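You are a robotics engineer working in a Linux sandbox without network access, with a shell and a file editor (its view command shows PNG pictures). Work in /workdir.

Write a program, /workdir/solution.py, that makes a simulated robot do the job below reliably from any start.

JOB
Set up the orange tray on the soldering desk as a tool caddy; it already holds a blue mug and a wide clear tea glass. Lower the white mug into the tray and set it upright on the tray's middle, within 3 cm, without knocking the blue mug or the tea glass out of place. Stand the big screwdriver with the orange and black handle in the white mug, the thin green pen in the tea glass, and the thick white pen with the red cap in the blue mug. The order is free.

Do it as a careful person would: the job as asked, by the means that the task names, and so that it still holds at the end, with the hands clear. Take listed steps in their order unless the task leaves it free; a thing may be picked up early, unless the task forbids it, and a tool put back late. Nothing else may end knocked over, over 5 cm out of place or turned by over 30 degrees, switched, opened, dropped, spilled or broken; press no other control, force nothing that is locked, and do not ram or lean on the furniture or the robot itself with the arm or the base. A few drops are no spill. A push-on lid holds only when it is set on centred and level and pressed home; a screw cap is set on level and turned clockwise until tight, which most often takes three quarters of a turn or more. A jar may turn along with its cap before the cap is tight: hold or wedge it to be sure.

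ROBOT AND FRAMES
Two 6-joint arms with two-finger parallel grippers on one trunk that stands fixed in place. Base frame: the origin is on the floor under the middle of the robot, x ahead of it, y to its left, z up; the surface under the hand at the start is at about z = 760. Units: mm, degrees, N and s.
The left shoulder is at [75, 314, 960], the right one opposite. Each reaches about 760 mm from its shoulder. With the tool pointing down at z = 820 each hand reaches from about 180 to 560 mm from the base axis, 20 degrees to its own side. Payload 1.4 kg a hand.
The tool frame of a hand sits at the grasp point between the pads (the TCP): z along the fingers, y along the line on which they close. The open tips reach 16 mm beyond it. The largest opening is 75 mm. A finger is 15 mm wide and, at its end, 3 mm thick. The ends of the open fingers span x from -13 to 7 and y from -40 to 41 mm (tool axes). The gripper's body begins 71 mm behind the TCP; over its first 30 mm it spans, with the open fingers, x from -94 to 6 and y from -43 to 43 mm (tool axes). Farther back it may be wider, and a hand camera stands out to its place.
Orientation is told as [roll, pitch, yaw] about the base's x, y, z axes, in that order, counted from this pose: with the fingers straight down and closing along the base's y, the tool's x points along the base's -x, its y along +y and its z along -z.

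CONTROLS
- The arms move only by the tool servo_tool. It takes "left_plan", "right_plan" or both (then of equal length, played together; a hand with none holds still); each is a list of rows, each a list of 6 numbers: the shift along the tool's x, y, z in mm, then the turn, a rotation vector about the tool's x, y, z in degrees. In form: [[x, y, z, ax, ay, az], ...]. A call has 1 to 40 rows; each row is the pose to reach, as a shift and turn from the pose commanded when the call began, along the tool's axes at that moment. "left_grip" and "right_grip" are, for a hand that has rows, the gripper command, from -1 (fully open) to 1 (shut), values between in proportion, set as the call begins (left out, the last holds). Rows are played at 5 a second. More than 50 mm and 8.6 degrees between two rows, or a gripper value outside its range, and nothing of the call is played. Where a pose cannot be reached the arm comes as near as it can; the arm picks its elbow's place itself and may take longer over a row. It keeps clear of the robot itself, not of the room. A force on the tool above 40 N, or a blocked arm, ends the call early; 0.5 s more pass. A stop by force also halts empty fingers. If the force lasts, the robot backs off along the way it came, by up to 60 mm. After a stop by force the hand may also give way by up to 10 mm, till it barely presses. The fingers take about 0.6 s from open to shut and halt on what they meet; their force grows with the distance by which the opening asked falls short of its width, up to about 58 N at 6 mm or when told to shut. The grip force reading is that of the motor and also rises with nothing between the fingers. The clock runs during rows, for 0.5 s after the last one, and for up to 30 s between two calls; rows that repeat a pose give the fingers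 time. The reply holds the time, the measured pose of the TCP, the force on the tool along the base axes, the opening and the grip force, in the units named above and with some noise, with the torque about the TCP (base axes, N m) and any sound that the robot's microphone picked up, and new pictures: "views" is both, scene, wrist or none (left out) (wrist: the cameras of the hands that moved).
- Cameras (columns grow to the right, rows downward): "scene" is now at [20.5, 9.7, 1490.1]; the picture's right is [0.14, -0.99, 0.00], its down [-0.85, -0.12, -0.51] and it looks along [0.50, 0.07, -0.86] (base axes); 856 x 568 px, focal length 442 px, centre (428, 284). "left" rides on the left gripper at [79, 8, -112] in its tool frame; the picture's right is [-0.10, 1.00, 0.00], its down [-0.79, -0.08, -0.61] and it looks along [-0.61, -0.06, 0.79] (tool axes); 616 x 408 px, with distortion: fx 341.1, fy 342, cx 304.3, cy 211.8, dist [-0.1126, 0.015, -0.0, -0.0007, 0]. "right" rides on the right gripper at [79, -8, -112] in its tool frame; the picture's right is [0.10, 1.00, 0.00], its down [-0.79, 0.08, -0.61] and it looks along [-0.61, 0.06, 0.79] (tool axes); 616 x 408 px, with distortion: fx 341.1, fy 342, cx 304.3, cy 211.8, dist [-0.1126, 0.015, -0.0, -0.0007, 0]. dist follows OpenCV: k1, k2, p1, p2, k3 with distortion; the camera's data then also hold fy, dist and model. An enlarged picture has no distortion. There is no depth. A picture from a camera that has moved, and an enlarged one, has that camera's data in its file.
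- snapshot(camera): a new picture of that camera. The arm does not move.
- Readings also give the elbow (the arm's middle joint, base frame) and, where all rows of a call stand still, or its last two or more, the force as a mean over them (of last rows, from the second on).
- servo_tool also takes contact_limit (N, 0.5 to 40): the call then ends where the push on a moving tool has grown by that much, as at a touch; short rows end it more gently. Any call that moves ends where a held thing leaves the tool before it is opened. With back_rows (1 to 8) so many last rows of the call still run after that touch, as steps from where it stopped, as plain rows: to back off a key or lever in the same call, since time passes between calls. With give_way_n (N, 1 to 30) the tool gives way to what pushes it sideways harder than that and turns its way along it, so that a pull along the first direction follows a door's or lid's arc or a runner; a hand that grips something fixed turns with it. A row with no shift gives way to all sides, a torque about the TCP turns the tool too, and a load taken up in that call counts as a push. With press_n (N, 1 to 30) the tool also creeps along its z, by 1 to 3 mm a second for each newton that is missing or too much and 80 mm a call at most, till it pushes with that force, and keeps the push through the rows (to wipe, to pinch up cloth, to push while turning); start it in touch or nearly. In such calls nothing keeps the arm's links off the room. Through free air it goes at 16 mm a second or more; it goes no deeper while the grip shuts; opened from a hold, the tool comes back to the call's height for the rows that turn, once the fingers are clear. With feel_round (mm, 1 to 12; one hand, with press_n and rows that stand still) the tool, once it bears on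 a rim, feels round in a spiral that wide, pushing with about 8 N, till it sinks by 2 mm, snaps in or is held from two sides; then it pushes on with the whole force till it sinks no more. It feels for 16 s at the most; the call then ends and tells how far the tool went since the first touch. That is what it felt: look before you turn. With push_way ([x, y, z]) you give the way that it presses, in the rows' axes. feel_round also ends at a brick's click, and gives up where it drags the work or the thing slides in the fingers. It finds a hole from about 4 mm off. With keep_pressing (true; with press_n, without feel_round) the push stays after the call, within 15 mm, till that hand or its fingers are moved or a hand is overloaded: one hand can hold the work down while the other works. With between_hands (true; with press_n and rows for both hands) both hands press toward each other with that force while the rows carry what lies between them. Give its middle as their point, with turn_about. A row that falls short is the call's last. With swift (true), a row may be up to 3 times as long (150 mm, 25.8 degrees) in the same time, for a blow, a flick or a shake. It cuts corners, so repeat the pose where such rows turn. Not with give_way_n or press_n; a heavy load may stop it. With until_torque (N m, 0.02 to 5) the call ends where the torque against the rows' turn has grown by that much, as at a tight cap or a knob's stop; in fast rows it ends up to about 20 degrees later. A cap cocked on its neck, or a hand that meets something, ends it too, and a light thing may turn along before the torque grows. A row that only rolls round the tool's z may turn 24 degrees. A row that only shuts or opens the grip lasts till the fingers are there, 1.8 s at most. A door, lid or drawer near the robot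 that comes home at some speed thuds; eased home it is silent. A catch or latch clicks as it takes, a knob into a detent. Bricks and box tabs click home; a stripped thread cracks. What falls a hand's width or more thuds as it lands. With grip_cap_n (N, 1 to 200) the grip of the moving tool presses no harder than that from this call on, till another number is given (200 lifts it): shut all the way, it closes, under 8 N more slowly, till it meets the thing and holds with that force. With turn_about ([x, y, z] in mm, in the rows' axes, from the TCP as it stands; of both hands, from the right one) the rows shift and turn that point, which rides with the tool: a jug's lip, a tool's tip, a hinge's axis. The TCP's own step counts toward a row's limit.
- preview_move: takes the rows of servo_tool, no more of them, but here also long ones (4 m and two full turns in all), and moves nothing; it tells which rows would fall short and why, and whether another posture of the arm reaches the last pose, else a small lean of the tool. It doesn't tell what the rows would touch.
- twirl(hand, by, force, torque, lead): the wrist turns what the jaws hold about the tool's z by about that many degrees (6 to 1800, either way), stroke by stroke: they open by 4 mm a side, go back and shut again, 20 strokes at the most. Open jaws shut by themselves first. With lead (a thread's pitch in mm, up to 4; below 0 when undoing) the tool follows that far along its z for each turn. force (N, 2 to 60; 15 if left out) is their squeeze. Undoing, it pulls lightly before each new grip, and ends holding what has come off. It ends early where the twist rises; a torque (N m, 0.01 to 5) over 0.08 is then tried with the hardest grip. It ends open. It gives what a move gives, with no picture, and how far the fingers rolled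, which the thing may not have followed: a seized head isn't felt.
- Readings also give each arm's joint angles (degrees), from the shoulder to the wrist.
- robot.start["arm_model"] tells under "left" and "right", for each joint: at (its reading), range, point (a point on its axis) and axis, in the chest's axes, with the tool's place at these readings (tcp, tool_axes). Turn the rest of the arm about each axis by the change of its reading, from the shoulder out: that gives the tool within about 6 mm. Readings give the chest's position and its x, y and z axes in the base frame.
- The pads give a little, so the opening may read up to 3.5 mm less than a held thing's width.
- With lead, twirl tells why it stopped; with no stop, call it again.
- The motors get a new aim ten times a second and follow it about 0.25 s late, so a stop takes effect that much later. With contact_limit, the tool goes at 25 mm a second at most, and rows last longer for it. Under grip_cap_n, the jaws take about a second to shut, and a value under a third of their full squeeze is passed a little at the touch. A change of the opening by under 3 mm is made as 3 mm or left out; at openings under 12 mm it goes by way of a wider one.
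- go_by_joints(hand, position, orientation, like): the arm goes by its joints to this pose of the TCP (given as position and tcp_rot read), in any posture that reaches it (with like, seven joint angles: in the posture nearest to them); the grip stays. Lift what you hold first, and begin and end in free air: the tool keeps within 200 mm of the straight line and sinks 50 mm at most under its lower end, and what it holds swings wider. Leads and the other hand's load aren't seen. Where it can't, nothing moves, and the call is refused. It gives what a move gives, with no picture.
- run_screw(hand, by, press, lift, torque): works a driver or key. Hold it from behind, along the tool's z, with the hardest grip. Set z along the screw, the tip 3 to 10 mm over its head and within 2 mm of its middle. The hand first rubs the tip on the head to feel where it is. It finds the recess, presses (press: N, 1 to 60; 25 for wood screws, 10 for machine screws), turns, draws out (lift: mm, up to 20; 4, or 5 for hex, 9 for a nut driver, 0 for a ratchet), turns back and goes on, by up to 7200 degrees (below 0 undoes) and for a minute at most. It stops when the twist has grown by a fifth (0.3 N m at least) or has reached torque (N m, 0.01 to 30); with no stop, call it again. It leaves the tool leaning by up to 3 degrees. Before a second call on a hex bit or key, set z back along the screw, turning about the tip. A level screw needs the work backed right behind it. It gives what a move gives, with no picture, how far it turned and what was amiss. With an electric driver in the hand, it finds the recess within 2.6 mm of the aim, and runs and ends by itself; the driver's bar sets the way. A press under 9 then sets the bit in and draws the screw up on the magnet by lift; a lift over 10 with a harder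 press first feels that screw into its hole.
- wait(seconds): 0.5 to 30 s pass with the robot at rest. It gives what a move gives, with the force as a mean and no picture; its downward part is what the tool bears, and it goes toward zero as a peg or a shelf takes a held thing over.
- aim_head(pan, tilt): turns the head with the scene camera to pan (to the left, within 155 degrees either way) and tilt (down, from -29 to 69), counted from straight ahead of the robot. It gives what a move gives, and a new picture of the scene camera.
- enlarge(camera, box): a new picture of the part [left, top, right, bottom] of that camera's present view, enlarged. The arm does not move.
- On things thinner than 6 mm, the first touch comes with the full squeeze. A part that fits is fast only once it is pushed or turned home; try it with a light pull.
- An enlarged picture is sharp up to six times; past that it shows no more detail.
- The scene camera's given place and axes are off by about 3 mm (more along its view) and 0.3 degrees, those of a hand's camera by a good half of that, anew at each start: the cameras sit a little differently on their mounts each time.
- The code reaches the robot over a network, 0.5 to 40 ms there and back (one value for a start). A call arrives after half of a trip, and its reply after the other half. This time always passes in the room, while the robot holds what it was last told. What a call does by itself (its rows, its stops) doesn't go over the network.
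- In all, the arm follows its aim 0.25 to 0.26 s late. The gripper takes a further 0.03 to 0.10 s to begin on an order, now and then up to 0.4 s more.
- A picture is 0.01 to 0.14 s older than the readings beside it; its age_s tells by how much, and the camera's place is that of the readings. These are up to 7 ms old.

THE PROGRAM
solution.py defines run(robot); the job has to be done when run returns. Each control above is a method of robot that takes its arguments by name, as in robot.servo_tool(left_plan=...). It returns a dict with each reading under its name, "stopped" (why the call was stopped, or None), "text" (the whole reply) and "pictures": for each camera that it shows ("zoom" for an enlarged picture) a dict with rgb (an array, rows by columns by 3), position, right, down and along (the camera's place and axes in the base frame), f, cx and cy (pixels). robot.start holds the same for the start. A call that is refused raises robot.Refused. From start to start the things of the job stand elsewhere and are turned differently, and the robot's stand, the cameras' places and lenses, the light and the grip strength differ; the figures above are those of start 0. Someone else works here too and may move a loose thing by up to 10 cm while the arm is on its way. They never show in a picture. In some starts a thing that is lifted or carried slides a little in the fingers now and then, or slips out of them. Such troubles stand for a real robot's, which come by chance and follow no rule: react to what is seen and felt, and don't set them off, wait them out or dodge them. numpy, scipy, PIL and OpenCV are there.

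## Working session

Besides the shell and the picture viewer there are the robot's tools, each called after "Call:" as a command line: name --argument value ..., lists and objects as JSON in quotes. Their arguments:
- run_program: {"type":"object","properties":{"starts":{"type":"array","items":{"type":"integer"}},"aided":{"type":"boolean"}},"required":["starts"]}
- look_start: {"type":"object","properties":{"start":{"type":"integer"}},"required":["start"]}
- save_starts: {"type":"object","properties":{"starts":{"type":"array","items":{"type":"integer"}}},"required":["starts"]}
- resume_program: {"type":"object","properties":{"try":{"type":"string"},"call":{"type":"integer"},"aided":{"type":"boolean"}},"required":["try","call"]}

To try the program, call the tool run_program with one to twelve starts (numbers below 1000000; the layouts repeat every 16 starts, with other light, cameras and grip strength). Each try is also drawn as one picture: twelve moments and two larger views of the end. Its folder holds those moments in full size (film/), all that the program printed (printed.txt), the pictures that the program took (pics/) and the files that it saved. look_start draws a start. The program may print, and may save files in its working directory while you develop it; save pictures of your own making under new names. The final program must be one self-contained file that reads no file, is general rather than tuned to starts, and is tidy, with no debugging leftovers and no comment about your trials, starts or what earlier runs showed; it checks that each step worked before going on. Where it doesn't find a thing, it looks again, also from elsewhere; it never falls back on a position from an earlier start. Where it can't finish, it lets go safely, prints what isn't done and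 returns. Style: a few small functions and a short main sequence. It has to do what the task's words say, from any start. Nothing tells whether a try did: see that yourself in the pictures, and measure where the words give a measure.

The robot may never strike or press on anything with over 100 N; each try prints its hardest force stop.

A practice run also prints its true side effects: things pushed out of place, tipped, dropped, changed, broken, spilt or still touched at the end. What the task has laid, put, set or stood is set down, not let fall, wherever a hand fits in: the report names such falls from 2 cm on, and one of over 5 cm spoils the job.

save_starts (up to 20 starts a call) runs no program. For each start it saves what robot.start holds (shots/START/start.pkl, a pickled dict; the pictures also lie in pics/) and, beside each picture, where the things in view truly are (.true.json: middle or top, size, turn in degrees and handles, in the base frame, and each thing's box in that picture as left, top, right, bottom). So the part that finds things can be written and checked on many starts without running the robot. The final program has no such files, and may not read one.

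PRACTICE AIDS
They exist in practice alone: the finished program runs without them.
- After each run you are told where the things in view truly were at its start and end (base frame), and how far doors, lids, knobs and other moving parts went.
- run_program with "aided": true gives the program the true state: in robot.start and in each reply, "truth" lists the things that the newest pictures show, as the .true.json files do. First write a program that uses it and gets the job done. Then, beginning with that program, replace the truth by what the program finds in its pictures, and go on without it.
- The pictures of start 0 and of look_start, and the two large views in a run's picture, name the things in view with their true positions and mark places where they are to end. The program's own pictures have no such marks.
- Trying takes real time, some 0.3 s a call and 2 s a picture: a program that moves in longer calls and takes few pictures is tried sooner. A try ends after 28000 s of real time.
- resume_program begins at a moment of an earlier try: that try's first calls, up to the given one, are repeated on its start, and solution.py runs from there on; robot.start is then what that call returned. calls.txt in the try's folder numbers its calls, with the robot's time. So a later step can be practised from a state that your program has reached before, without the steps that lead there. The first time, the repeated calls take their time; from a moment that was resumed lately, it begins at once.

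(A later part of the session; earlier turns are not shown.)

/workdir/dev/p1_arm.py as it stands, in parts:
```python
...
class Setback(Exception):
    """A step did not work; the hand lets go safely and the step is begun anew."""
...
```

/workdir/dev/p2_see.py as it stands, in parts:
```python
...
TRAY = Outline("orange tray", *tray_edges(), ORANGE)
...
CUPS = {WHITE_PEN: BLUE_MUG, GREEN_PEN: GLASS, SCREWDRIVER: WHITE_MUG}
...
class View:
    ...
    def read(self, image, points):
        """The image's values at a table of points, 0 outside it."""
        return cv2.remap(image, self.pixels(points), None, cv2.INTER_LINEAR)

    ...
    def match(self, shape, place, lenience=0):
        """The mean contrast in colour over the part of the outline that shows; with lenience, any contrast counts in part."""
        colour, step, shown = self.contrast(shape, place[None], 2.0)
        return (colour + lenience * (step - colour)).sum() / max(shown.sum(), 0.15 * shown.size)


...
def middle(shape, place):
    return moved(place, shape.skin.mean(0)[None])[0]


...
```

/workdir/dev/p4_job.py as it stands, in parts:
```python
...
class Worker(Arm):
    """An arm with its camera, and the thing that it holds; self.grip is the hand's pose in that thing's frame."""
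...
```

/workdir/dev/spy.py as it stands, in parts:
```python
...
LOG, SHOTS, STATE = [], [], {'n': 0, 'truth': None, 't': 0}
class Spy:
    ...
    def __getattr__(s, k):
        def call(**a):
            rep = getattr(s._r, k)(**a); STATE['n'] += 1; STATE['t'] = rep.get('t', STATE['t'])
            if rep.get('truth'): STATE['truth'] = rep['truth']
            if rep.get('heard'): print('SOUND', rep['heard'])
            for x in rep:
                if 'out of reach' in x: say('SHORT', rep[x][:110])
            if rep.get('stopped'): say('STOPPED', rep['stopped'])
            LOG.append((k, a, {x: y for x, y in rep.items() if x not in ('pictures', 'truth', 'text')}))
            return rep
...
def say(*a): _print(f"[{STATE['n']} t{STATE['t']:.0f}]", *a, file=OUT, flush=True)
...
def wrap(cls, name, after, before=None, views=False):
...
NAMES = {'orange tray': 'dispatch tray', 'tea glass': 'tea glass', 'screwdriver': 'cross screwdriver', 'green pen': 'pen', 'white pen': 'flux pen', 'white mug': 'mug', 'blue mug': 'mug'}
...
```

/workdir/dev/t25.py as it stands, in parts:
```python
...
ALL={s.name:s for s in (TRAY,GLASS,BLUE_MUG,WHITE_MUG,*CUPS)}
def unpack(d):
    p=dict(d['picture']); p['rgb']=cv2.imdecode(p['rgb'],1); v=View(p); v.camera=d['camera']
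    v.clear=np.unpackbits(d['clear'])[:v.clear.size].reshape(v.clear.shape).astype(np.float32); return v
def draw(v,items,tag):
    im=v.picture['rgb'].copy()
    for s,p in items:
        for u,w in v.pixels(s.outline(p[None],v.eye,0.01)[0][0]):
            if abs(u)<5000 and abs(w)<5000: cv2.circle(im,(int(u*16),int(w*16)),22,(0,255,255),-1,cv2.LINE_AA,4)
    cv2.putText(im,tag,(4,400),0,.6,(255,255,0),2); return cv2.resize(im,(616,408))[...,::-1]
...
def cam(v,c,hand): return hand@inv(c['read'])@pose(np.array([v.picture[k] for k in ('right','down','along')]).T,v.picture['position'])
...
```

Call:
run_program --starts '[32,34,35,36,37,38,39,40]'

```text
start 32: the program ran to its end; ended at 399 s after 172 calls; force stops 0; side effects: none; picture: runs/024_start32/film.png
truly, at the start (base frame, mm): mug middle [496.0, 386.0, 807.0], turned 0.0 degrees; dispatch tray top [495.0, 101.0, 763.0], turned -90.0 degrees; pen middle [467.0, -289.0, 765.0], turned 130.0 degrees; tea glass middle [504.0, 2.0, 809.0], turned -90.0 degrees; cross screwdriver middle [581.0, -108.0, 775.0], turned -5.0 degrees; flux pen middle [384.0, -132.0, 767.0], turned -54.0 degrees; mug middle [513.0, 198.0, 810.0], turned 0.0 degrees; cracked ballast board middle [450.0, -450.0, 772.0], turned -90.0 degrees; desk spares drawer middle [488.0, -500.0, 659.0], slid to 0.0 (shut 0.0, open 312.0); new lamp module middle [450.0, -600.0, 790.0], turned -90.0 degrees; white projector lens shutter middle [742.0, -346.0, 815.0], slid to 0.0 (shut 0.0, open 66.0); brass wool pot middle [645.0, 450.0, 769.0], turned -90.0 degrees; white projector focus dial middle [800.0, -340.0, 868.0], turned to 0.0 degrees (shut 0.0, open 120.0); soldering iron power switch middle [650.0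, 760.0, 788.0], turned to -7.0 degrees (shut -7.0, open 7.0); iron cord switch middle [650.0, 760.0, 772.0], turned -90.0 degrees; multimeter middle [750.0, -520.0, 778.0], turned -90.0 degrees
truly, at the end (base frame, mm): mug middle [498.0, 87.0, 810.0], turned -44.0 degrees; dispatch tray top [495.0, 101.0, 763.0], turned -90.0 degrees; pen middle [505.0, 16.0, 832.0], turned 72.0 degrees; tea glass middle [504.0, 2.0, 809.0], turned -90.0 degrees; cross screwdriver middle [515.0, 110.0, 864.0], turned -155.0 degrees; flux pen middle [493.0, 218.0, 833.0], turned 108.0 degrees; mug middle [513.0, 198.0, 810.0], turned 0.0 degrees; new lamp module middle [450.0, -600.0, 790.0], turned -90.0 degrees; cracked ballast board middle [450.0, -450.0, 772.0], turned -90.0 degrees; desk spares drawer middle [488.0, -500.0, 659.0], slid to 0.0 (shut 0.0, open 312.0)
truly, parts that move: desk spares drawer slides from 0 (shut) to 312 (open) mm: 0 at the start, 0 to 0 on the way, 0 at the end; white projector lens shutter slides from 0 (shut) to 66 (open) mm: 0 at the start, 0 to 0 on the way, 0 at the end; white projector focus dial turns from 0 (shut) to 120 (open) degrees: 0 at the start, 0 to 0 on the way, 0 at the end; soldering iron power switch turns from -7 (shut) to 7 (open) degrees: -7 at the start, -7 to -7 on the way, -7 at the end; white projector lamp cover turns from 0 (shut) to 105 (open) degrees: -0 at the start, -0 to -0 on the way, -0 at the end; air conditioner remote battery lid turns from 0 (shut) to 105 (open) degrees: -0 at the start, -0 to -0 on the way, -0 at the end; solder spool reel turns from 0 (shut) to 360 (open) degrees: 0 at the start, 0 to 0 on the way, 0 at the end; air conditioner remote down button slides from 0 (shut) to 3 (open) mm: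 -0 at the start, -0 to -0 on the way, -0 at the end
Setback: the green pen is no longer where it was
Not in place: nothing

start 34: the program ran to its end; ended at 388 s after 170 calls; force stops 0; side effects: none; picture: runs/024_start34/film.png
truly, at the start (base frame, mm): mug middle [462.0, 391.0, 807.0], turned 0.0 degrees; dispatch tray top [545.0, 101.0, 763.0], turned -90.0 degrees; pen middle [471.0, -142.0, 765.0], turned -127.0 degrees; tea glass middle [554.0, 2.0, 809.0], turned -90.0 degrees; cross screwdriver middle [624.0, -290.0, 775.0], turned -14.0 degrees; flux pen middle [469.0, -288.0, 767.0], turned -85.0 degrees; mug middle [563.0, 198.0, 810.0], turned 0.0 degrees; cracked ballast board middle [500.0, -450.0, 772.0], turned -90.0 degrees; rechargeable cell middle [680.0, -390.0, 785.0], turned -90.0 degrees; new lamp module middle [500.0, -600.0, 790.0], turned -90.0 degrees; desk spares drawer middle [538.0, -500.0, 659.0], slid to 0.0 (shut 0.0, open 312.0); white projector lens shutter middle [792.0, -346.0, 815.0], slid to 0.0 (shut 0.0, open 66.0); brass wool pot middle [695.0, 450.0, 769.0], turned -90.0 degrees; dispatch tray middle [545.0, 101.0, 790.0], turned -90.0 degrees
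truly, at the end (base frame, mm): mug middle [549.0, 115.0, 810.0], turned 43.0 degrees; pen middle [561.0, 13.0, 831.0], turned 66.0 degrees; tea glass middle [554.0, 2.0, 809.0], turned -90.0 degrees; cross screwdriver middle [566.0, 114.0, 864.0], turned -152.0 degrees; flux pen middle [552.0, 205.0, 834.0], turned -161.0 degrees; mug middle [563.0, 198.0, 810.0], turned 0.0 degrees; new lamp module middle [500.0, -600.0, 790.0], turned -90.0 degrees; cracked ballast board middle [500.0, -450.0, 772.0], turned -90.0 degrees; desk spares drawer middle [538.0, -500.0, 659.0], slid to 0.0 (shut 0.0, open 312.0)
truly, parts that move: desk spares drawer slides from 0 (shut) to 312 (open) mm: 0 at the start, 0 to 0 on the way, 0 at the end; white projector lens shutter slides from 0 (shut) to 66 (open) mm: 0 at the start, 0 to 0 on the way, 0 at the end; air conditioner remote battery lid turns from 0 (shut) to 105 (open) degrees: -0 at the start, -0 to -0 on the way, -0 at the end; solder spool reel turns from 0 (shut) to 360 (open) degrees: 0 at the start, 0 to 0 on the way, 0 at the end; air conditioner remote down button slides from 0 (shut) to 3 (open) mm: -0 at the start, -0 to -0 on the way, -0 at the end; shutter key fob down button slides from 0 (shut) to 3 (open) mm: -0 at the start, -0 to -0 on the way, -0 at the end; air conditioner remote up button slides from 0 (shut) to 3 (open) mm: -0 at the start, -0 to -0 on the way, -0 at the end; air conditioner remote power button slides from 0 (shut) to 3 (open) mm: -0 at the start, -0 to -0 on the way, -0 at the end
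Setback: the white mug is no longer where it was
Not in place: nothing

start 35: the program ran to its end; ended at 312 s after 131 calls; force stops 0; side effects: none; picture: runs/024_start35/film.png
truly, at the start (base frame, mm): mug middle [551.0, 350.0, 807.0], turned 0.0 degrees; dispatch tray top [545.0, 51.0, 763.0], turned -90.0 degrees; pen middle [414.0, -179.0, 765.0], turned 87.0 degrees; tea glass middle [554.0, -48.0, 809.0], turned -90.0 degrees; cross screwdriver middle [598.0, -226.0, 775.0], turned 81.0 degrees; flux pen middle [474.0, -195.0, 767.0], turned -112.0 degrees; mug middle [563.0, 148.0, 810.0], turned 0.0 degrees; cracked ballast board middle [500.0, -500.0, 772.0], turned -90.0 degrees; rechargeable cell middle [680.0, -440.0, 785.0], turned -90.0 degrees; desk spares drawer middle [538.0, -550.0, 659.0], slid to 0.0 (shut 0.0, open 312.0); new lamp module middle [500.0, -650.0, 790.0], turned -90.0 degrees; dispatch tray middle [545.0, 51.0, 790.0], turned -90.0 degrees; white projector lens shutter middle [792.0, -396.0, 815.0], slid to 0.0 (shut 0.0, open 66.0); brass wool pot middle [695.0, 400.0, 769.0], turned -90.0 degrees; soldering iron power switch middle [700.0, 710.0, 788.0], turned to -7.0 degrees (shut -7.0, open 7.0); iron cord switch middle [700.0, 710.0, 772.0], turned -90.0 degrees
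truly, at the end (base frame, mm): mug middle [551.0, 41.0, 810.0], turned -33.0 degrees; pen middle [558.0, -37.0, 831.0], turned -117.0 degrees; tea glass middle [554.0, -48.0, 809.0], turned -90.0 degrees; cross screwdriver middle [549.0, 80.0, 864.0], turned -125.0 degrees; flux pen middle [550.0, 152.0, 834.0], turned 16.0 degrees; mug middle [563.0, 148.0, 810.0], turned 0.0 degrees; new lamp module middle [500.0, -650.0, 790.0], turned -90.0 degrees; cracked ballast board middle [500.0, -500.0, 772.0], turned -90.0 degrees
truly, parts that move: desk spares drawer slides from 0 (shut) to 312 (open) mm: 0 at the start, 0 to 0 on the way, 0 at the end; white projector lens shutter slides from 0 (shut) to 66 (open) mm: 0 at the start, 0 to 0 on the way, 0 at the end; soldering iron power switch turns from -7 (shut) to 7 (open) degrees: -7 at the start, -7 to -7 on the way, -7 at the end; air conditioner remote battery lid turns from 0 (shut) to 105 (open) degrees: -0 at the start, -0 to -0 on the way, -0 at the end; solder spool reel turns from 0 (shut) to 360 (open) degrees: 0 at the start, 0 to 0 on the way, 0 at the end; air conditioner remote down button slides from 0 (shut) to 3 (open) mm: -0 at the start, -0 to -0 on the way, -0 at the end; shutter key fob down button slides from 0 (shut) to 3 (open) mm: -0 at the start, -0 to -0 on the way, -0 at the end; shutter key fob stop button slides from 0 (shut) to 3 (open) mm: -0 at the start, -0 to -0 on the way, -0 at the end
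Not in place: nothing

start 36: the program ran to its end; ended at 323 s after 141 calls; force stops 0; side effects: none; picture: runs/024_start36/film.png
truly, at the start (base frame, mm): mug middle [521.0, 444.0, 807.0], turned 0.0 degrees; dispatch tray top [495.0, 51.0, 763.0], turned -90.0 degrees; pen middle [459.0, -187.0, 765.0], turned -89.0 degrees; tea glass middle [504.0, -48.0, 809.0], turned -90.0 degrees; cross screwdriver middle [591.0, -295.0, 775.0], turned 71.0 degrees; flux pen middle [454.0, -320.0, 767.0], turned -13.0 degrees; mug middle [513.0, 148.0, 810.0], turned 0.0 degrees; cracked ballast board middle [450.0, -500.0, 772.0], turned -90.0 degrees; desk spares drawer middle [488.0, -550.0, 659.0], slid to 0.0 (shut 0.0, open 312.0); white projector lens shutter middle [742.0, -396.0, 815.0], slid to 0.0 (shut 0.0, open 66.0); brass wool pot middle [645.0, 400.0, 769.0], turned -90.0 degrees; dispatch tray middle [495.0, 51.0, 790.0], turned -90.0 degrees; soldering iron power switch middle [650.0, 710.0, 788.0], turned to -7.0 degrees (shut -7.0, open 7.0); iron cord switch middle [650.0, 710.0, 772.0], turned -90.0 degrees; white projector focus dial middle [800.0, -390.0, 868.0], turned to 0.0 degrees (shut 0.0, open 120.0); multimeter range dial middle [705.0, -570.0, 806.0], turned to 0.0 degrees (shut 0.0, open 120.0)
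truly, at the end (base frame, mm): mug middle [500.0, 45.0, 810.0], turned -31.0 degrees; dispatch tray top [495.0, 51.0, 763.0], turned -90.0 degrees; pen middle [510.0, -36.0, 831.0], turned 64.0 degrees; tea glass middle [504.0, -48.0, 809.0], turned -90.0 degrees; cross screwdriver middle [515.0, 67.0, 863.0], turned -170.0 degrees; flux pen middle [512.0, 158.0, 833.0], turned 28.0 degrees; mug middle [513.0, 148.0, 810.0], turned 0.0 degrees; new lamp module middle [450.0, -650.0, 790.0], turned -90.0 degrees; cracked ballast board middle [450.0, -500.0, 772.0], turned -90.0 degrees; desk spares drawer middle [488.0, -550.0, 659.0], slid to 0.0 (shut 0.0, open 312.0)
truly, parts that move: desk spares drawer slides from 0 (shut) to 312 (open) mm: 0 at the start, 0 to 0 on the way, 0 at the end; white projector lens shutter slides from 0 (shut) to 66 (open) mm: 0 at the start, 0 to 0 on the way, 0 at the end; soldering iron power switch turns from -7 (shut) to 7 (open) degrees: -7 at the start, -7 to -7 on the way, -7 at the end; white projector focus dial turns from 0 (shut) to 120 (open) degrees: 0 at the start, 0 to 0 on the way, 0 at the end; multimeter range dial turns from 0 (shut) to 120 (open) degrees: 0 at the start, 0 to 0 on the way, 0 at the end; white projector lamp cover turns from 0 (shut) to 105 (open) degrees: -0 at the start, -0 to -0 on the way, -0 at the end; air conditioner remote battery lid turns from 0 (shut) to 105 (open) degrees: -0 at the start, -0 to -0 on the way, -0 at the end; solder spool reel turns from 0 (shut) to 360 (open) degrees: 0 at the start, 0 to 0 on the way, 0 at the end
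Setback: the white mug is no longer where it was
Not in place: nothing

start 37: the program ran to its end; ended at 295 s after 128 calls; force stops 0; side effects: none; picture: runs/024_start37/film.png
truly, at the start (base frame, mm): mug middle [518.0, 399.0, 807.0], turned 0.0 degrees; dispatch tray top [495.0, 1.0, 763.0], turned -90.0 degrees; pen middle [456.0, -286.0, 765.0], turned -84.0 degrees; tea glass middle [504.0, -98.0, 809.0], turned -90.0 degrees; cross screwdriver middle [575.0, -326.0, 775.0], turned 116.0 degrees; flux pen middle [383.0, -338.0, 767.0], turned 114.0 degrees; mug middle [513.0, 98.0, 810.0], turned 0.0 degrees; cracked ballast board middle [450.0, -550.0, 772.0], turned -90.0 degrees; rechargeable cell middle [630.0, -490.0, 785.0], turned -90.0 degrees; dispatch tray middle [495.0, 1.0, 790.0], turned -90.0 degrees; flat rechargeable cell middle [640.0, -530.0, 785.0], turned -90.0 degrees; soldering iron power switch middle [650.0, 660.0, 788.0], turned to -7.0 degrees (shut -7.0, open 7.0); iron cord switch middle [650.0, 660.0, 772.0], turned -90.0 degrees; brass wool pot middle [645.0, 350.0, 769.0], turned -90.0 degrees; desk spares drawer middle [488.0, -600.0, 659.0], slid to 0.0 (shut 0.0, open 312.0); air conditioner remote battery lid middle [666.0, 0.0, 793.0], turned to -0.0 degrees (shut 0.0, open 105.0)
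truly, at the end (base frame, mm): mug middle [504.0, -10.0, 810.0], turned -33.0 degrees; dispatch tray top [495.0, 1.0, 763.0], turned -90.0 degrees; pen middle [508.0, -86.0, 832.0], turned 61.0 degrees; tea glass middle [504.0, -98.0, 809.0], turned -90.0 degrees; cross screwdriver middle [512.0, 23.0, 864.0], turned -137.0 degrees; flux pen middle [505.0, 109.0, 831.0], turned 61.0 degrees; mug middle [513.0, 98.0, 810.0], turned 0.0 degrees; cracked ballast board middle [450.0, -550.0, 772.0], turned -90.0 degrees; new lamp module middle [450.0, -700.0, 790.0], turned -90.0 degrees; desk spares drawer middle [488.0, -600.0, 659.0], slid to 0.0 (shut 0.0, open 312.0)
truly, parts that move: soldering iron power switch turns from -7 (shut) to 7 (open) degrees: -7 at the start, -7 to -7 on the way, -7 at the end; desk spares drawer slides from 0 (shut) to 312 (open) mm: 0 at the start, 0 to 0 on the way, 0 at the end; air conditioner remote battery lid turns from 0 (shut) to 105 (open) degrees: -0 at the start, -0 to -0 on the way, -0 at the end; white projector lamp cover turns from 0 (shut) to 105 (open) degrees: -0 at the start, -0 to -0 on the way, -0 at the end; white projector focus dial turns from 0 (shut) to 120 (open) degrees: 0 at the start, 0 to 0 on the way, 0 at the end; solder spool reel turns from 0 (shut) to 360 (open) degrees: 0 at the start, 0 to 0 on the way, 0 at the end; air conditioner remote down button slides from 0 (shut) to 3 (open) mm: -0 at the start, -0 to -0 on the way, -0 at the end; shutter key fob down button slides from 0 (shut) to 3 (open) mm: -0 at the start, -0 to -0 on the way, -0 at the end
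Not in place: nothing

start 38: the program ran to its end; ended at 294 s after 128 calls; force stops 0; side effects: none; picture: runs/024_start38/film.png
truly, at the start (base frame, mm): mug middle [497.0, 318.0, 807.0], turned 0.0 degrees; dispatch tray top [495.0, 101.0, 763.0], turned -90.0 degrees; pen middle [472.0, -252.0, 765.0], turned -96.0 degrees; tea glass middle [504.0, 2.0, 809.0], turned -90.0 degrees; cross screwdriver middle [550.0, -326.0, 775.0], turned 107.0 degrees; flux pen middle [417.0, -271.0, 767.0], turned 82.0 degrees; mug middle [513.0, 198.0, 810.0], turned 0.0 degrees; cracked ballast board middle [450.0, -450.0, 772.0], turned -90.0 degrees; desk spares drawer middle [488.0, -500.0, 659.0], slid to 0.0 (shut 0.0, open 312.0); new lamp module middle [450.0, -600.0, 790.0], turned -90.0 degrees; brass wool pot middle [645.0, 450.0, 769.0], turned -90.0 degrees; white projector lens shutter middle [742.0, -346.0, 815.0], slid to 0.0 (shut 0.0, open 66.0); solder spool reel middle [645.0, 325.0, 800.0], turned to 0.0 degrees (shut 0.0, open 360.0); solder spool middle [645.0, 335.0, 790.0], turned -90.0 degrees; white projector focus dial middle [800.0, -340.0, 868.0], turned to 0.0 degrees (shut 0.0, open 120.0); soldering iron power switch middle [650.0, 760.0, 788.0], turned to -7.0 degrees (shut -7.0, open 7.0)
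truly, at the end (base frame, mm): mug middle [498.0, 87.0, 810.0], turned -49.0 degrees; pen middle [513.0, 8.0, 832.0], turned -155.0 degrees; tea glass middle [504.0, 2.0, 809.0], turned -90.0 degrees; cross screwdriver middle [505.0, 126.0, 864.0], turned -120.0 degrees; flux pen middle [497.0, 208.0, 834.0], turned -47.0 degrees; mug middle [513.0, 198.0, 810.0], turned 0.0 degrees; new lamp module middle [450.0, -600.0, 790.0], turned -90.0 degrees; cracked ballast board middle [450.0, -450.0, 772.0], turned -90.0 degrees; desk spares drawer middle [488.0, -500.0, 659.0], slid to 0.0 (shut 0.0, open 312.0)
truly, parts that move: desk spares drawer slides from 0 (shut) to 312 (open) mm: 0 at the start, 0 to 0 on the way, 0 at the end; white projector lens shutter slides from 0 (shut) to 66 (open) mm: 0 at the start, 0 to 0 on the way, 0 at the end; solder spool reel turns from 0 (shut) to 360 (open) degrees: 0 at the start, 0 to 0 on the way, 0 at the end; white projector focus dial turns from 0 (shut) to 120 (open) degrees: 0 at the start, 0 to 0 on the way, 0 at the end; soldering iron power switch turns from -7 (shut) to 7 (open) degrees: -7 at the start, -7 to -7 on the way, -7 at the end; white projector lamp cover turns from 0 (shut) to 105 (open) degrees: -0 at the start, -0 to -0 on the way, -0 at the end; air conditioner remote battery lid turns from 0 (shut) to 105 (open) degrees: -0 at the start, -0 to -0 on the way, -0 at the end; air conditioner remote down button slides from 0 (shut) to 3 (open) mm: -0 at the start, -0 to -0 on the way, -0 at the end
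Not in place: nothing

start 39: the program ran to its end; ended at 313 s after 127 calls; force stops 0; side effects: none; picture: runs/024_start39/film.png
truly, at the start (base frame, mm): mug middle [532.0, 292.0, 807.0], turned 0.0 degrees; dispatch tray top [495.0, 51.0, 763.0], turned -90.0 degrees; pen middle [504.0, -177.0, 765.0], turned -88.0 degrees; tea glass middle [504.0, -48.0, 809.0], turned -90.0 degrees; cross screwdriver middle [588.0, -230.0, 775.0], turned 108.0 degrees; flux pen middle [450.0, -259.0, 767.0], turned -91.0 degrees; mug middle [513.0, 148.0, 810.0], turned 0.0 degrees; cracked ballast board middle [450.0, -500.0, 772.0], turned -90.0 degrees; solder spool reel middle [645.0, 275.0, 800.0], turned to 0.0 degrees (shut 0.0, open 360.0); solder spool middle [645.0, 285.0, 790.0], turned -90.0 degrees; dispatch tray middle [495.0, 51.0, 790.0], turned -90.0 degrees; brass wool pot middle [645.0, 400.0, 769.0], turned -90.0 degrees; desk spares drawer middle [488.0, -550.0, 659.0], slid to 0.0 (shut 0.0, open 312.0); white projector lens shutter middle [742.0, -396.0, 815.0], slid to 0.0 (shut 0.0, open 66.0); air conditioner remote battery lid middle [666.0, 50.0, 793.0], turned to -0.0 degrees (shut 0.0, open 105.0); pry stick middle [744.0, 196.0, 763.0], turned -75.0 degrees
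truly, at the end (base frame, mm): mug middle [490.0, 39.0, 810.0], turned -141.0 degrees; dispatch tray top [495.0, 51.0, 763.0], turned -90.0 degrees; pen middle [511.0, -36.0, 831.0], turned 64.0 degrees; tea glass middle [504.0, -48.0, 809.0], turned -90.0 degrees; cross screwdriver middle [520.0, 77.0, 864.0], turned -127.0 degrees; flux pen middle [503.0, 149.0, 829.0], turned 43.0 degrees; mug middle [513.0, 148.0, 810.0], turned 0.0 degrees; new lamp module middle [450.0, -650.0, 790.0], turned -90.0 degrees; cracked ballast board middle [450.0, -500.0, 772.0], turned -90.0 degrees; desk spares drawer middle [488.0, -550.0, 659.0], slid to 0.0 (shut 0.0, open 312.0)
truly, parts that move: solder spool reel turns from 0 (shut) to 360 (open) degrees: 0 at the start, 0 to 0 on the way, 0 at the end; desk spares drawer slides from 0 (shut) to 312 (open) mm: 0 at the start, 0 to 0 on the way, 0 at the end; white projector lens shutter slides from 0 (shut) to 66 (open) mm: 0 at the start, 0 to 0 on the way, 0 at the end; air conditioner remote battery lid turns from 0 (shut) to 105 (open) degrees: -0 at the start, -0 to -0 on the way, -0 at the end; white projector focus dial turns from 0 (shut) to 120 (open) degrees: 0 at the start, 0 to 0 on the way, 0 at the end; multimeter range dial turns from 0 (shut) to 120 (open) degrees: 0 at the start, 0 to 0 on the way, 0 at the end; white projector lamp cover turns from 0 (shut) to 105 (open) degrees: -0 at the start, -0 to -0 on the way, -0 at the end; air conditioner remote down button slides from 0 (shut) to 3 (open) mm: -0 at the start, -0 to -0 on the way, -0 at the end
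Not in place: nothing

start 40: the program ran to its end; ended at 308 s after 128 calls; force stops 0; side effects: none; picture: runs/024_start40/film.png
truly, at the start (base frame, mm): mug middle [489.0, 471.0, 807.0], turned 0.0 degrees; dispatch tray top [445.0, 101.0, 763.0], turned -90.0 degrees; pen middle [417.0, -220.0, 765.0], turned -99.0 degrees; tea glass middle [454.0, 2.0, 809.0], turned -90.0 degrees; cross screwdriver middle [538.0, -188.0, 775.0], turned 60.0 degrees; flux pen middle [350.0, -197.0, 767.0], turned -109.0 degrees; mug middle [463.0, 198.0, 810.0], turned 0.0 degrees; cracked ballast board middle [400.0, -450.0, 772.0], turned -90.0 degrees; desk spares drawer middle [438.0, -500.0, 659.0], slid to 0.0 (shut 0.0, open 312.0); white projector lens shutter middle [692.0, -346.0, 815.0], slid to 0.0 (shut 0.0, open 66.0); new lamp module middle [400.0, -600.0, 790.0], turned -90.0 degrees; multimeter range dial middle [655.0, -520.0, 806.0], turned to 0.0 degrees (shut 0.0, open 120.0); brass wool pot middle [595.0, 450.0, 769.0], turned -90.0 degrees; white projector focus dial middle [750.0, -340.0, 868.0], turned to 0.0 degrees (shut 0.0, open 120.0); black meter probe middle [685.0, -450.0, 767.0], turned 0.0 degrees; soldering iron power switch middle [600.0, 760.0, 788.0], turned to -7.0 degrees (shut -7.0, open 7.0)
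truly, at the end (base frame, mm): mug middle [449.0, 88.0, 810.0], turned -40.0 degrees; dispatch tray top [445.0, 101.0, 763.0], turned -90.0 degrees; pen middle [458.0, 13.0, 831.0], turned -116.0 degrees; tea glass middle [454.0, 2.0, 809.0], turned -90.0 degrees; cross screwdriver middle [466.0, 101.0, 864.0], turned -180.0 degrees; flux pen middle [452.0, 208.0, 834.0], turned -35.0 degrees; mug middle [463.0, 198.0, 810.0], turned 0.0 degrees; new lamp module middle [400.0, -600.0, 790.0], turned -90.0 degrees; cracked ballast board middle [400.0, -450.0, 772.0], turned -90.0 degrees; desk spares drawer middle [438.0, -500.0, 659.0], slid to 0.0 (shut 0.0, open 312.0); flat rechargeable cell middle [590.0, -430.0, 785.0], turned -90.0 degrees; brass wool pot middle [595.0, 450.0, 769.0], turned -90.0 degrees; rechargeable cell middle [580.0, -390.0, 785.0], turned -90.0 degrees
truly, parts that move: desk spares drawer slides from 0 (shut) to 312 (open) mm: 0 at the start, 0 to 0 on the way, 0 at the end; white projector lens shutter slides from 0 (shut) to 66 (open) mm: 0 at the start, 0 to 0 on the way, 0 at the end; multimeter range dial turns from 0 (shut) to 120 (open) degrees: 0 at the start, 0 to 0 on the way, 0 at the end; white projector focus dial turns from 0 (shut) to 120 (open) degrees: 0 at the start, 0 to 0 on the way, 0 at the end; soldering iron power switch turns from -7 (shut) to 7 (open) degrees: -7 at the start, -7 to -7 on the way, -7 at the end; white projector lamp cover turns from 0 (shut) to 105 (open) degrees: -0 at the start, -0 to -0 on the way, -0 at the end; air conditioner remote battery lid turns from 0 (shut) to 105 (open) degrees: -0 at the start, -0 to -0 on the way, -0 at the end; solder spool reel turns from 0 (shut) to 360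 (open) degrees: 0 at the start, 0 to 0 on the way, 0 at the end
Not in place: nothing
```

```bash
cd /workdir/dev; mkdir -p old3; cp p*.py spy.py old3/; python stats.py 024; cat > t28.py <<'E'
import sys
exec(open('t25.py').read().split("if __name__")[0])
ims=[]
for a in sys.argv[1:]:
    run,n=a.split(':')
    for c in pickle.load(open(f'../runs/{run}/log.pkl','rb'))[1]:
        if c['n']==int(n) and c['kind'] in('sight','hold'):
            s=ALL[c['shape']]
            for i,d in enumerate(c['views']):
                v=unpack(d)
                if i==0: v.camera=cam(v,c,c['hand'])
                p=c['after'] if c['kind']=='sight' else c['hand']@inv(c['grip'])
                ims.append(draw(v,[(s,p)],f"{a} {v.match(s,p):.2f} {v.match(s,p,.35):.2f}"))
ims+=[ims[0]*0]*(-len(ims)%3)
cv2.imwrite('../pics/a.png',np.vstack([np.hstack(ims[i:i+3]) for i in range(0,len(ims),3)]))
E
OPENBLAS_NUM_THREADS=1 python t28.py 023_start43:28 023_start27:15 021_start21:52 023_start31:13; sed -n 3,12p ../runs/023_start43/trace.txt | cut -c1-200
```

```text
024_start32 ok | 78:SET the green pen is no longer where it was; 98:hold green d5 0.69,0.00/0.0
024_start34 ok | 15:SET the white mug is no longer where it was; 33:hold white d16 0.61,0.65/0.8
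024_start35 ok | 114:hold screwdriver d14 0.51,0.83/0.6
024_start36 ok | 15:SET the white mug is no longer where it was
024_start37 ok | 31:lower 10 [1.9, -0.1]; 53:hold white d4 0.86,0.00/0.0
024_start38 ok | 
024_start39 ok | 
024_start40 ok | 16:sight mug m0.3; 120:lower 11 [1.3, 0.3]
[10 t27] TAKE white mug left joints [  4.  21. 126.  -7.  -6.   7.] grip [ -4. -36.  57.] [ 64.  -6. -77.]
[13 t34] sight white mug  shift [ 2.9 -5.8  0.4] turn 0.0 m0.59 dz 0.1
[16 t39] sight white mug  shift [ 3.9 -4.9  0.4] turn 0.0 m0.69 dz 0.2
[21 t45] settle None 3 [4.2 0.7 3.3]
[22 t48] shut -> 13.3
[25 t53] hold white mug 10 in hand [ 3.7 -2.4 -0.3  0.8  3.3 -1.8] shift [ 2.8 -5.8 -2. ] 0.48/0.6 0.63/0.5 w 12.9 err 
[28 t59] hold white mug 14 in hand [-1.4  0.3 -0.4 -0.7 -8.4  0.6] shift [ 4.1 -2.1 -0.7] 0.05/0.6 0.77/0.4 w 9.4 err 
[34 t75] lower -> 5 off [ 2.2 -0.2] rot [-0.4 -0.9  0.3] z 928 [880, 844, 831, 831] F [-1.6, 0.4, 2.4, 1.9]
[34 t75] LET GO joints [-27.  53.  67.  25. -10.  16.] [564.  22. 827.] tilt 36
[42 t90] survey  front 440 tra [594,47,775] -0 m0.47|gla [602,-52,809] 0 m0.91|bmug [598,145,810] 0 m0.79|wmug [590,44,810] -44 m0.92|wpen [470,-294,768] 96 m0.78|gpen [560,-182,765] 72 m0.77|scr [644
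```

View /workdir/pics/a.png

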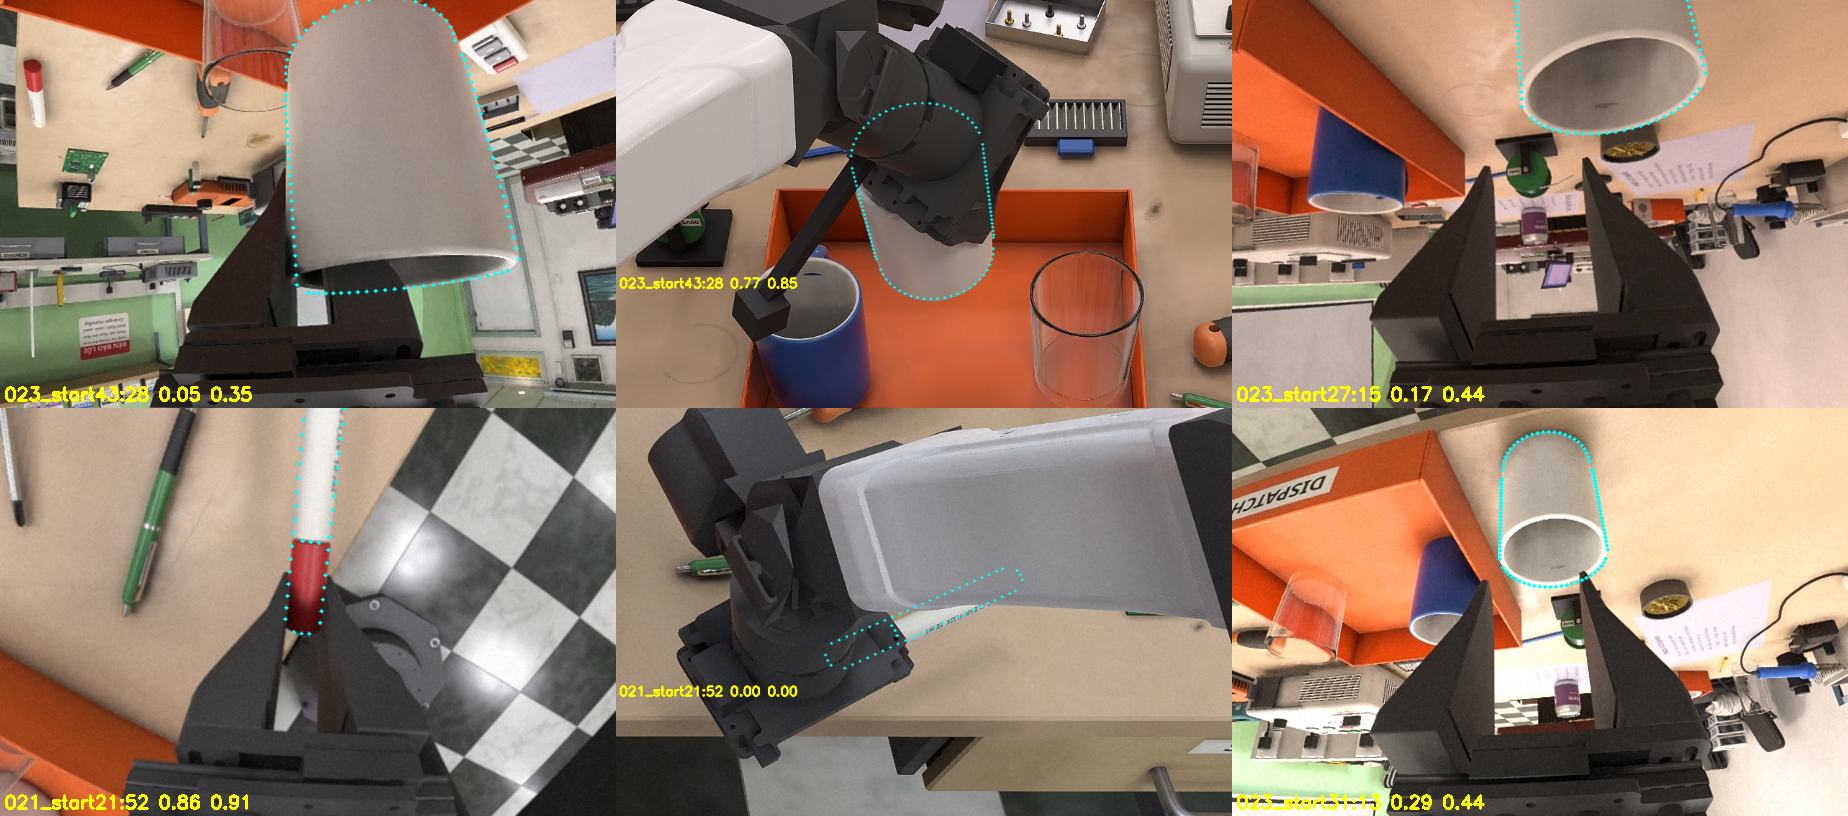

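```bash
cd /workdir/dev; cat > drops.py <<'E'

# ======== DEV ONLY: deliberate drops ========
DROPS, RNG = {}, np.random.default_rng()
_play, _travel = Worker.play, Worker.travel
def travel(self, goal):
    self.carrying = self.held in CUPS and DROPS.get(self.held, 0) < 2
    try: _travel(self, goal)
    finally: self.carrying = False
def play(self, commands, **o):
    if getattr(self, 'carrying', False):
        c = np.array(commands); far = norm(c[:, :3, 3] - (self.origin @ self.grip)[:3, 3], axis=1) > RNG.uniform(90, 300)
        if far.any():
            k = max(far.argmax(), 1); DROPS[self.held] = DROPS.get(self.held, 0) + 1
            _play(self, c[:k]); say('DROP', self.held.name, 'from', middle(self.held, self.hand @ inv(self.grip)).round(), 'origin', middle(self.held, self.origin).round())
            STATE['dropped'] = self.held; self.held = None
            _play(self, c[k - 1:k + 2], **{self.side + '_grip': -0.3})
            raise Setback('test drop')
    _play(self, commands, **o)
Worker.play, Worker.travel = play, travel
def a_landed(d, *a, **k):
    s = STATE.pop('dropped', None)
    if s:
        T = [t for t in STATE['alltruth'] if t['name'] == NAMES[s.name]]
        say('LANDED', s.name, T[-1]['centre'] if T else None, 'tray', d.places[TRAY][:2, 3].round(), 'seen', middle(s, d.places[s]).round() if s in d.places else None)
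wrap(Desk, 'survey', a_landed, lambda *a: STATE.update(alltruth=[]))
E
python - <<'E'
s=open('/workdir/dev/spy.py').read()
s=s.replace("if rep.get('truth'): STATE['truth'] = rep['truth']","if rep.get('truth'): STATE['truth'] = rep['truth']; STATE['alltruth'] = STATE.get('alltruth', [])[-200:] + rep['truth']")
open('/workdir/dev/spy.py','w').write(s)
E
cat > build.sh <<'E'
#!/bin/bash
# build.sh [dev [extra.py]]
cd /workdir/dev; cat p1_arm.py p2_see.py p3_plan.py p4_job.py > ../solution.py
[ "$1" = dev ] && cat spy.py $2 >> ../solution.py
python -c "exec(open('/workdir/solution.py').read())" && wc -l ../solution.py; rm -f trace.txt ../trace.txt
E
./build.sh dev drops.py
```

```text
1087 ../solution.py
```

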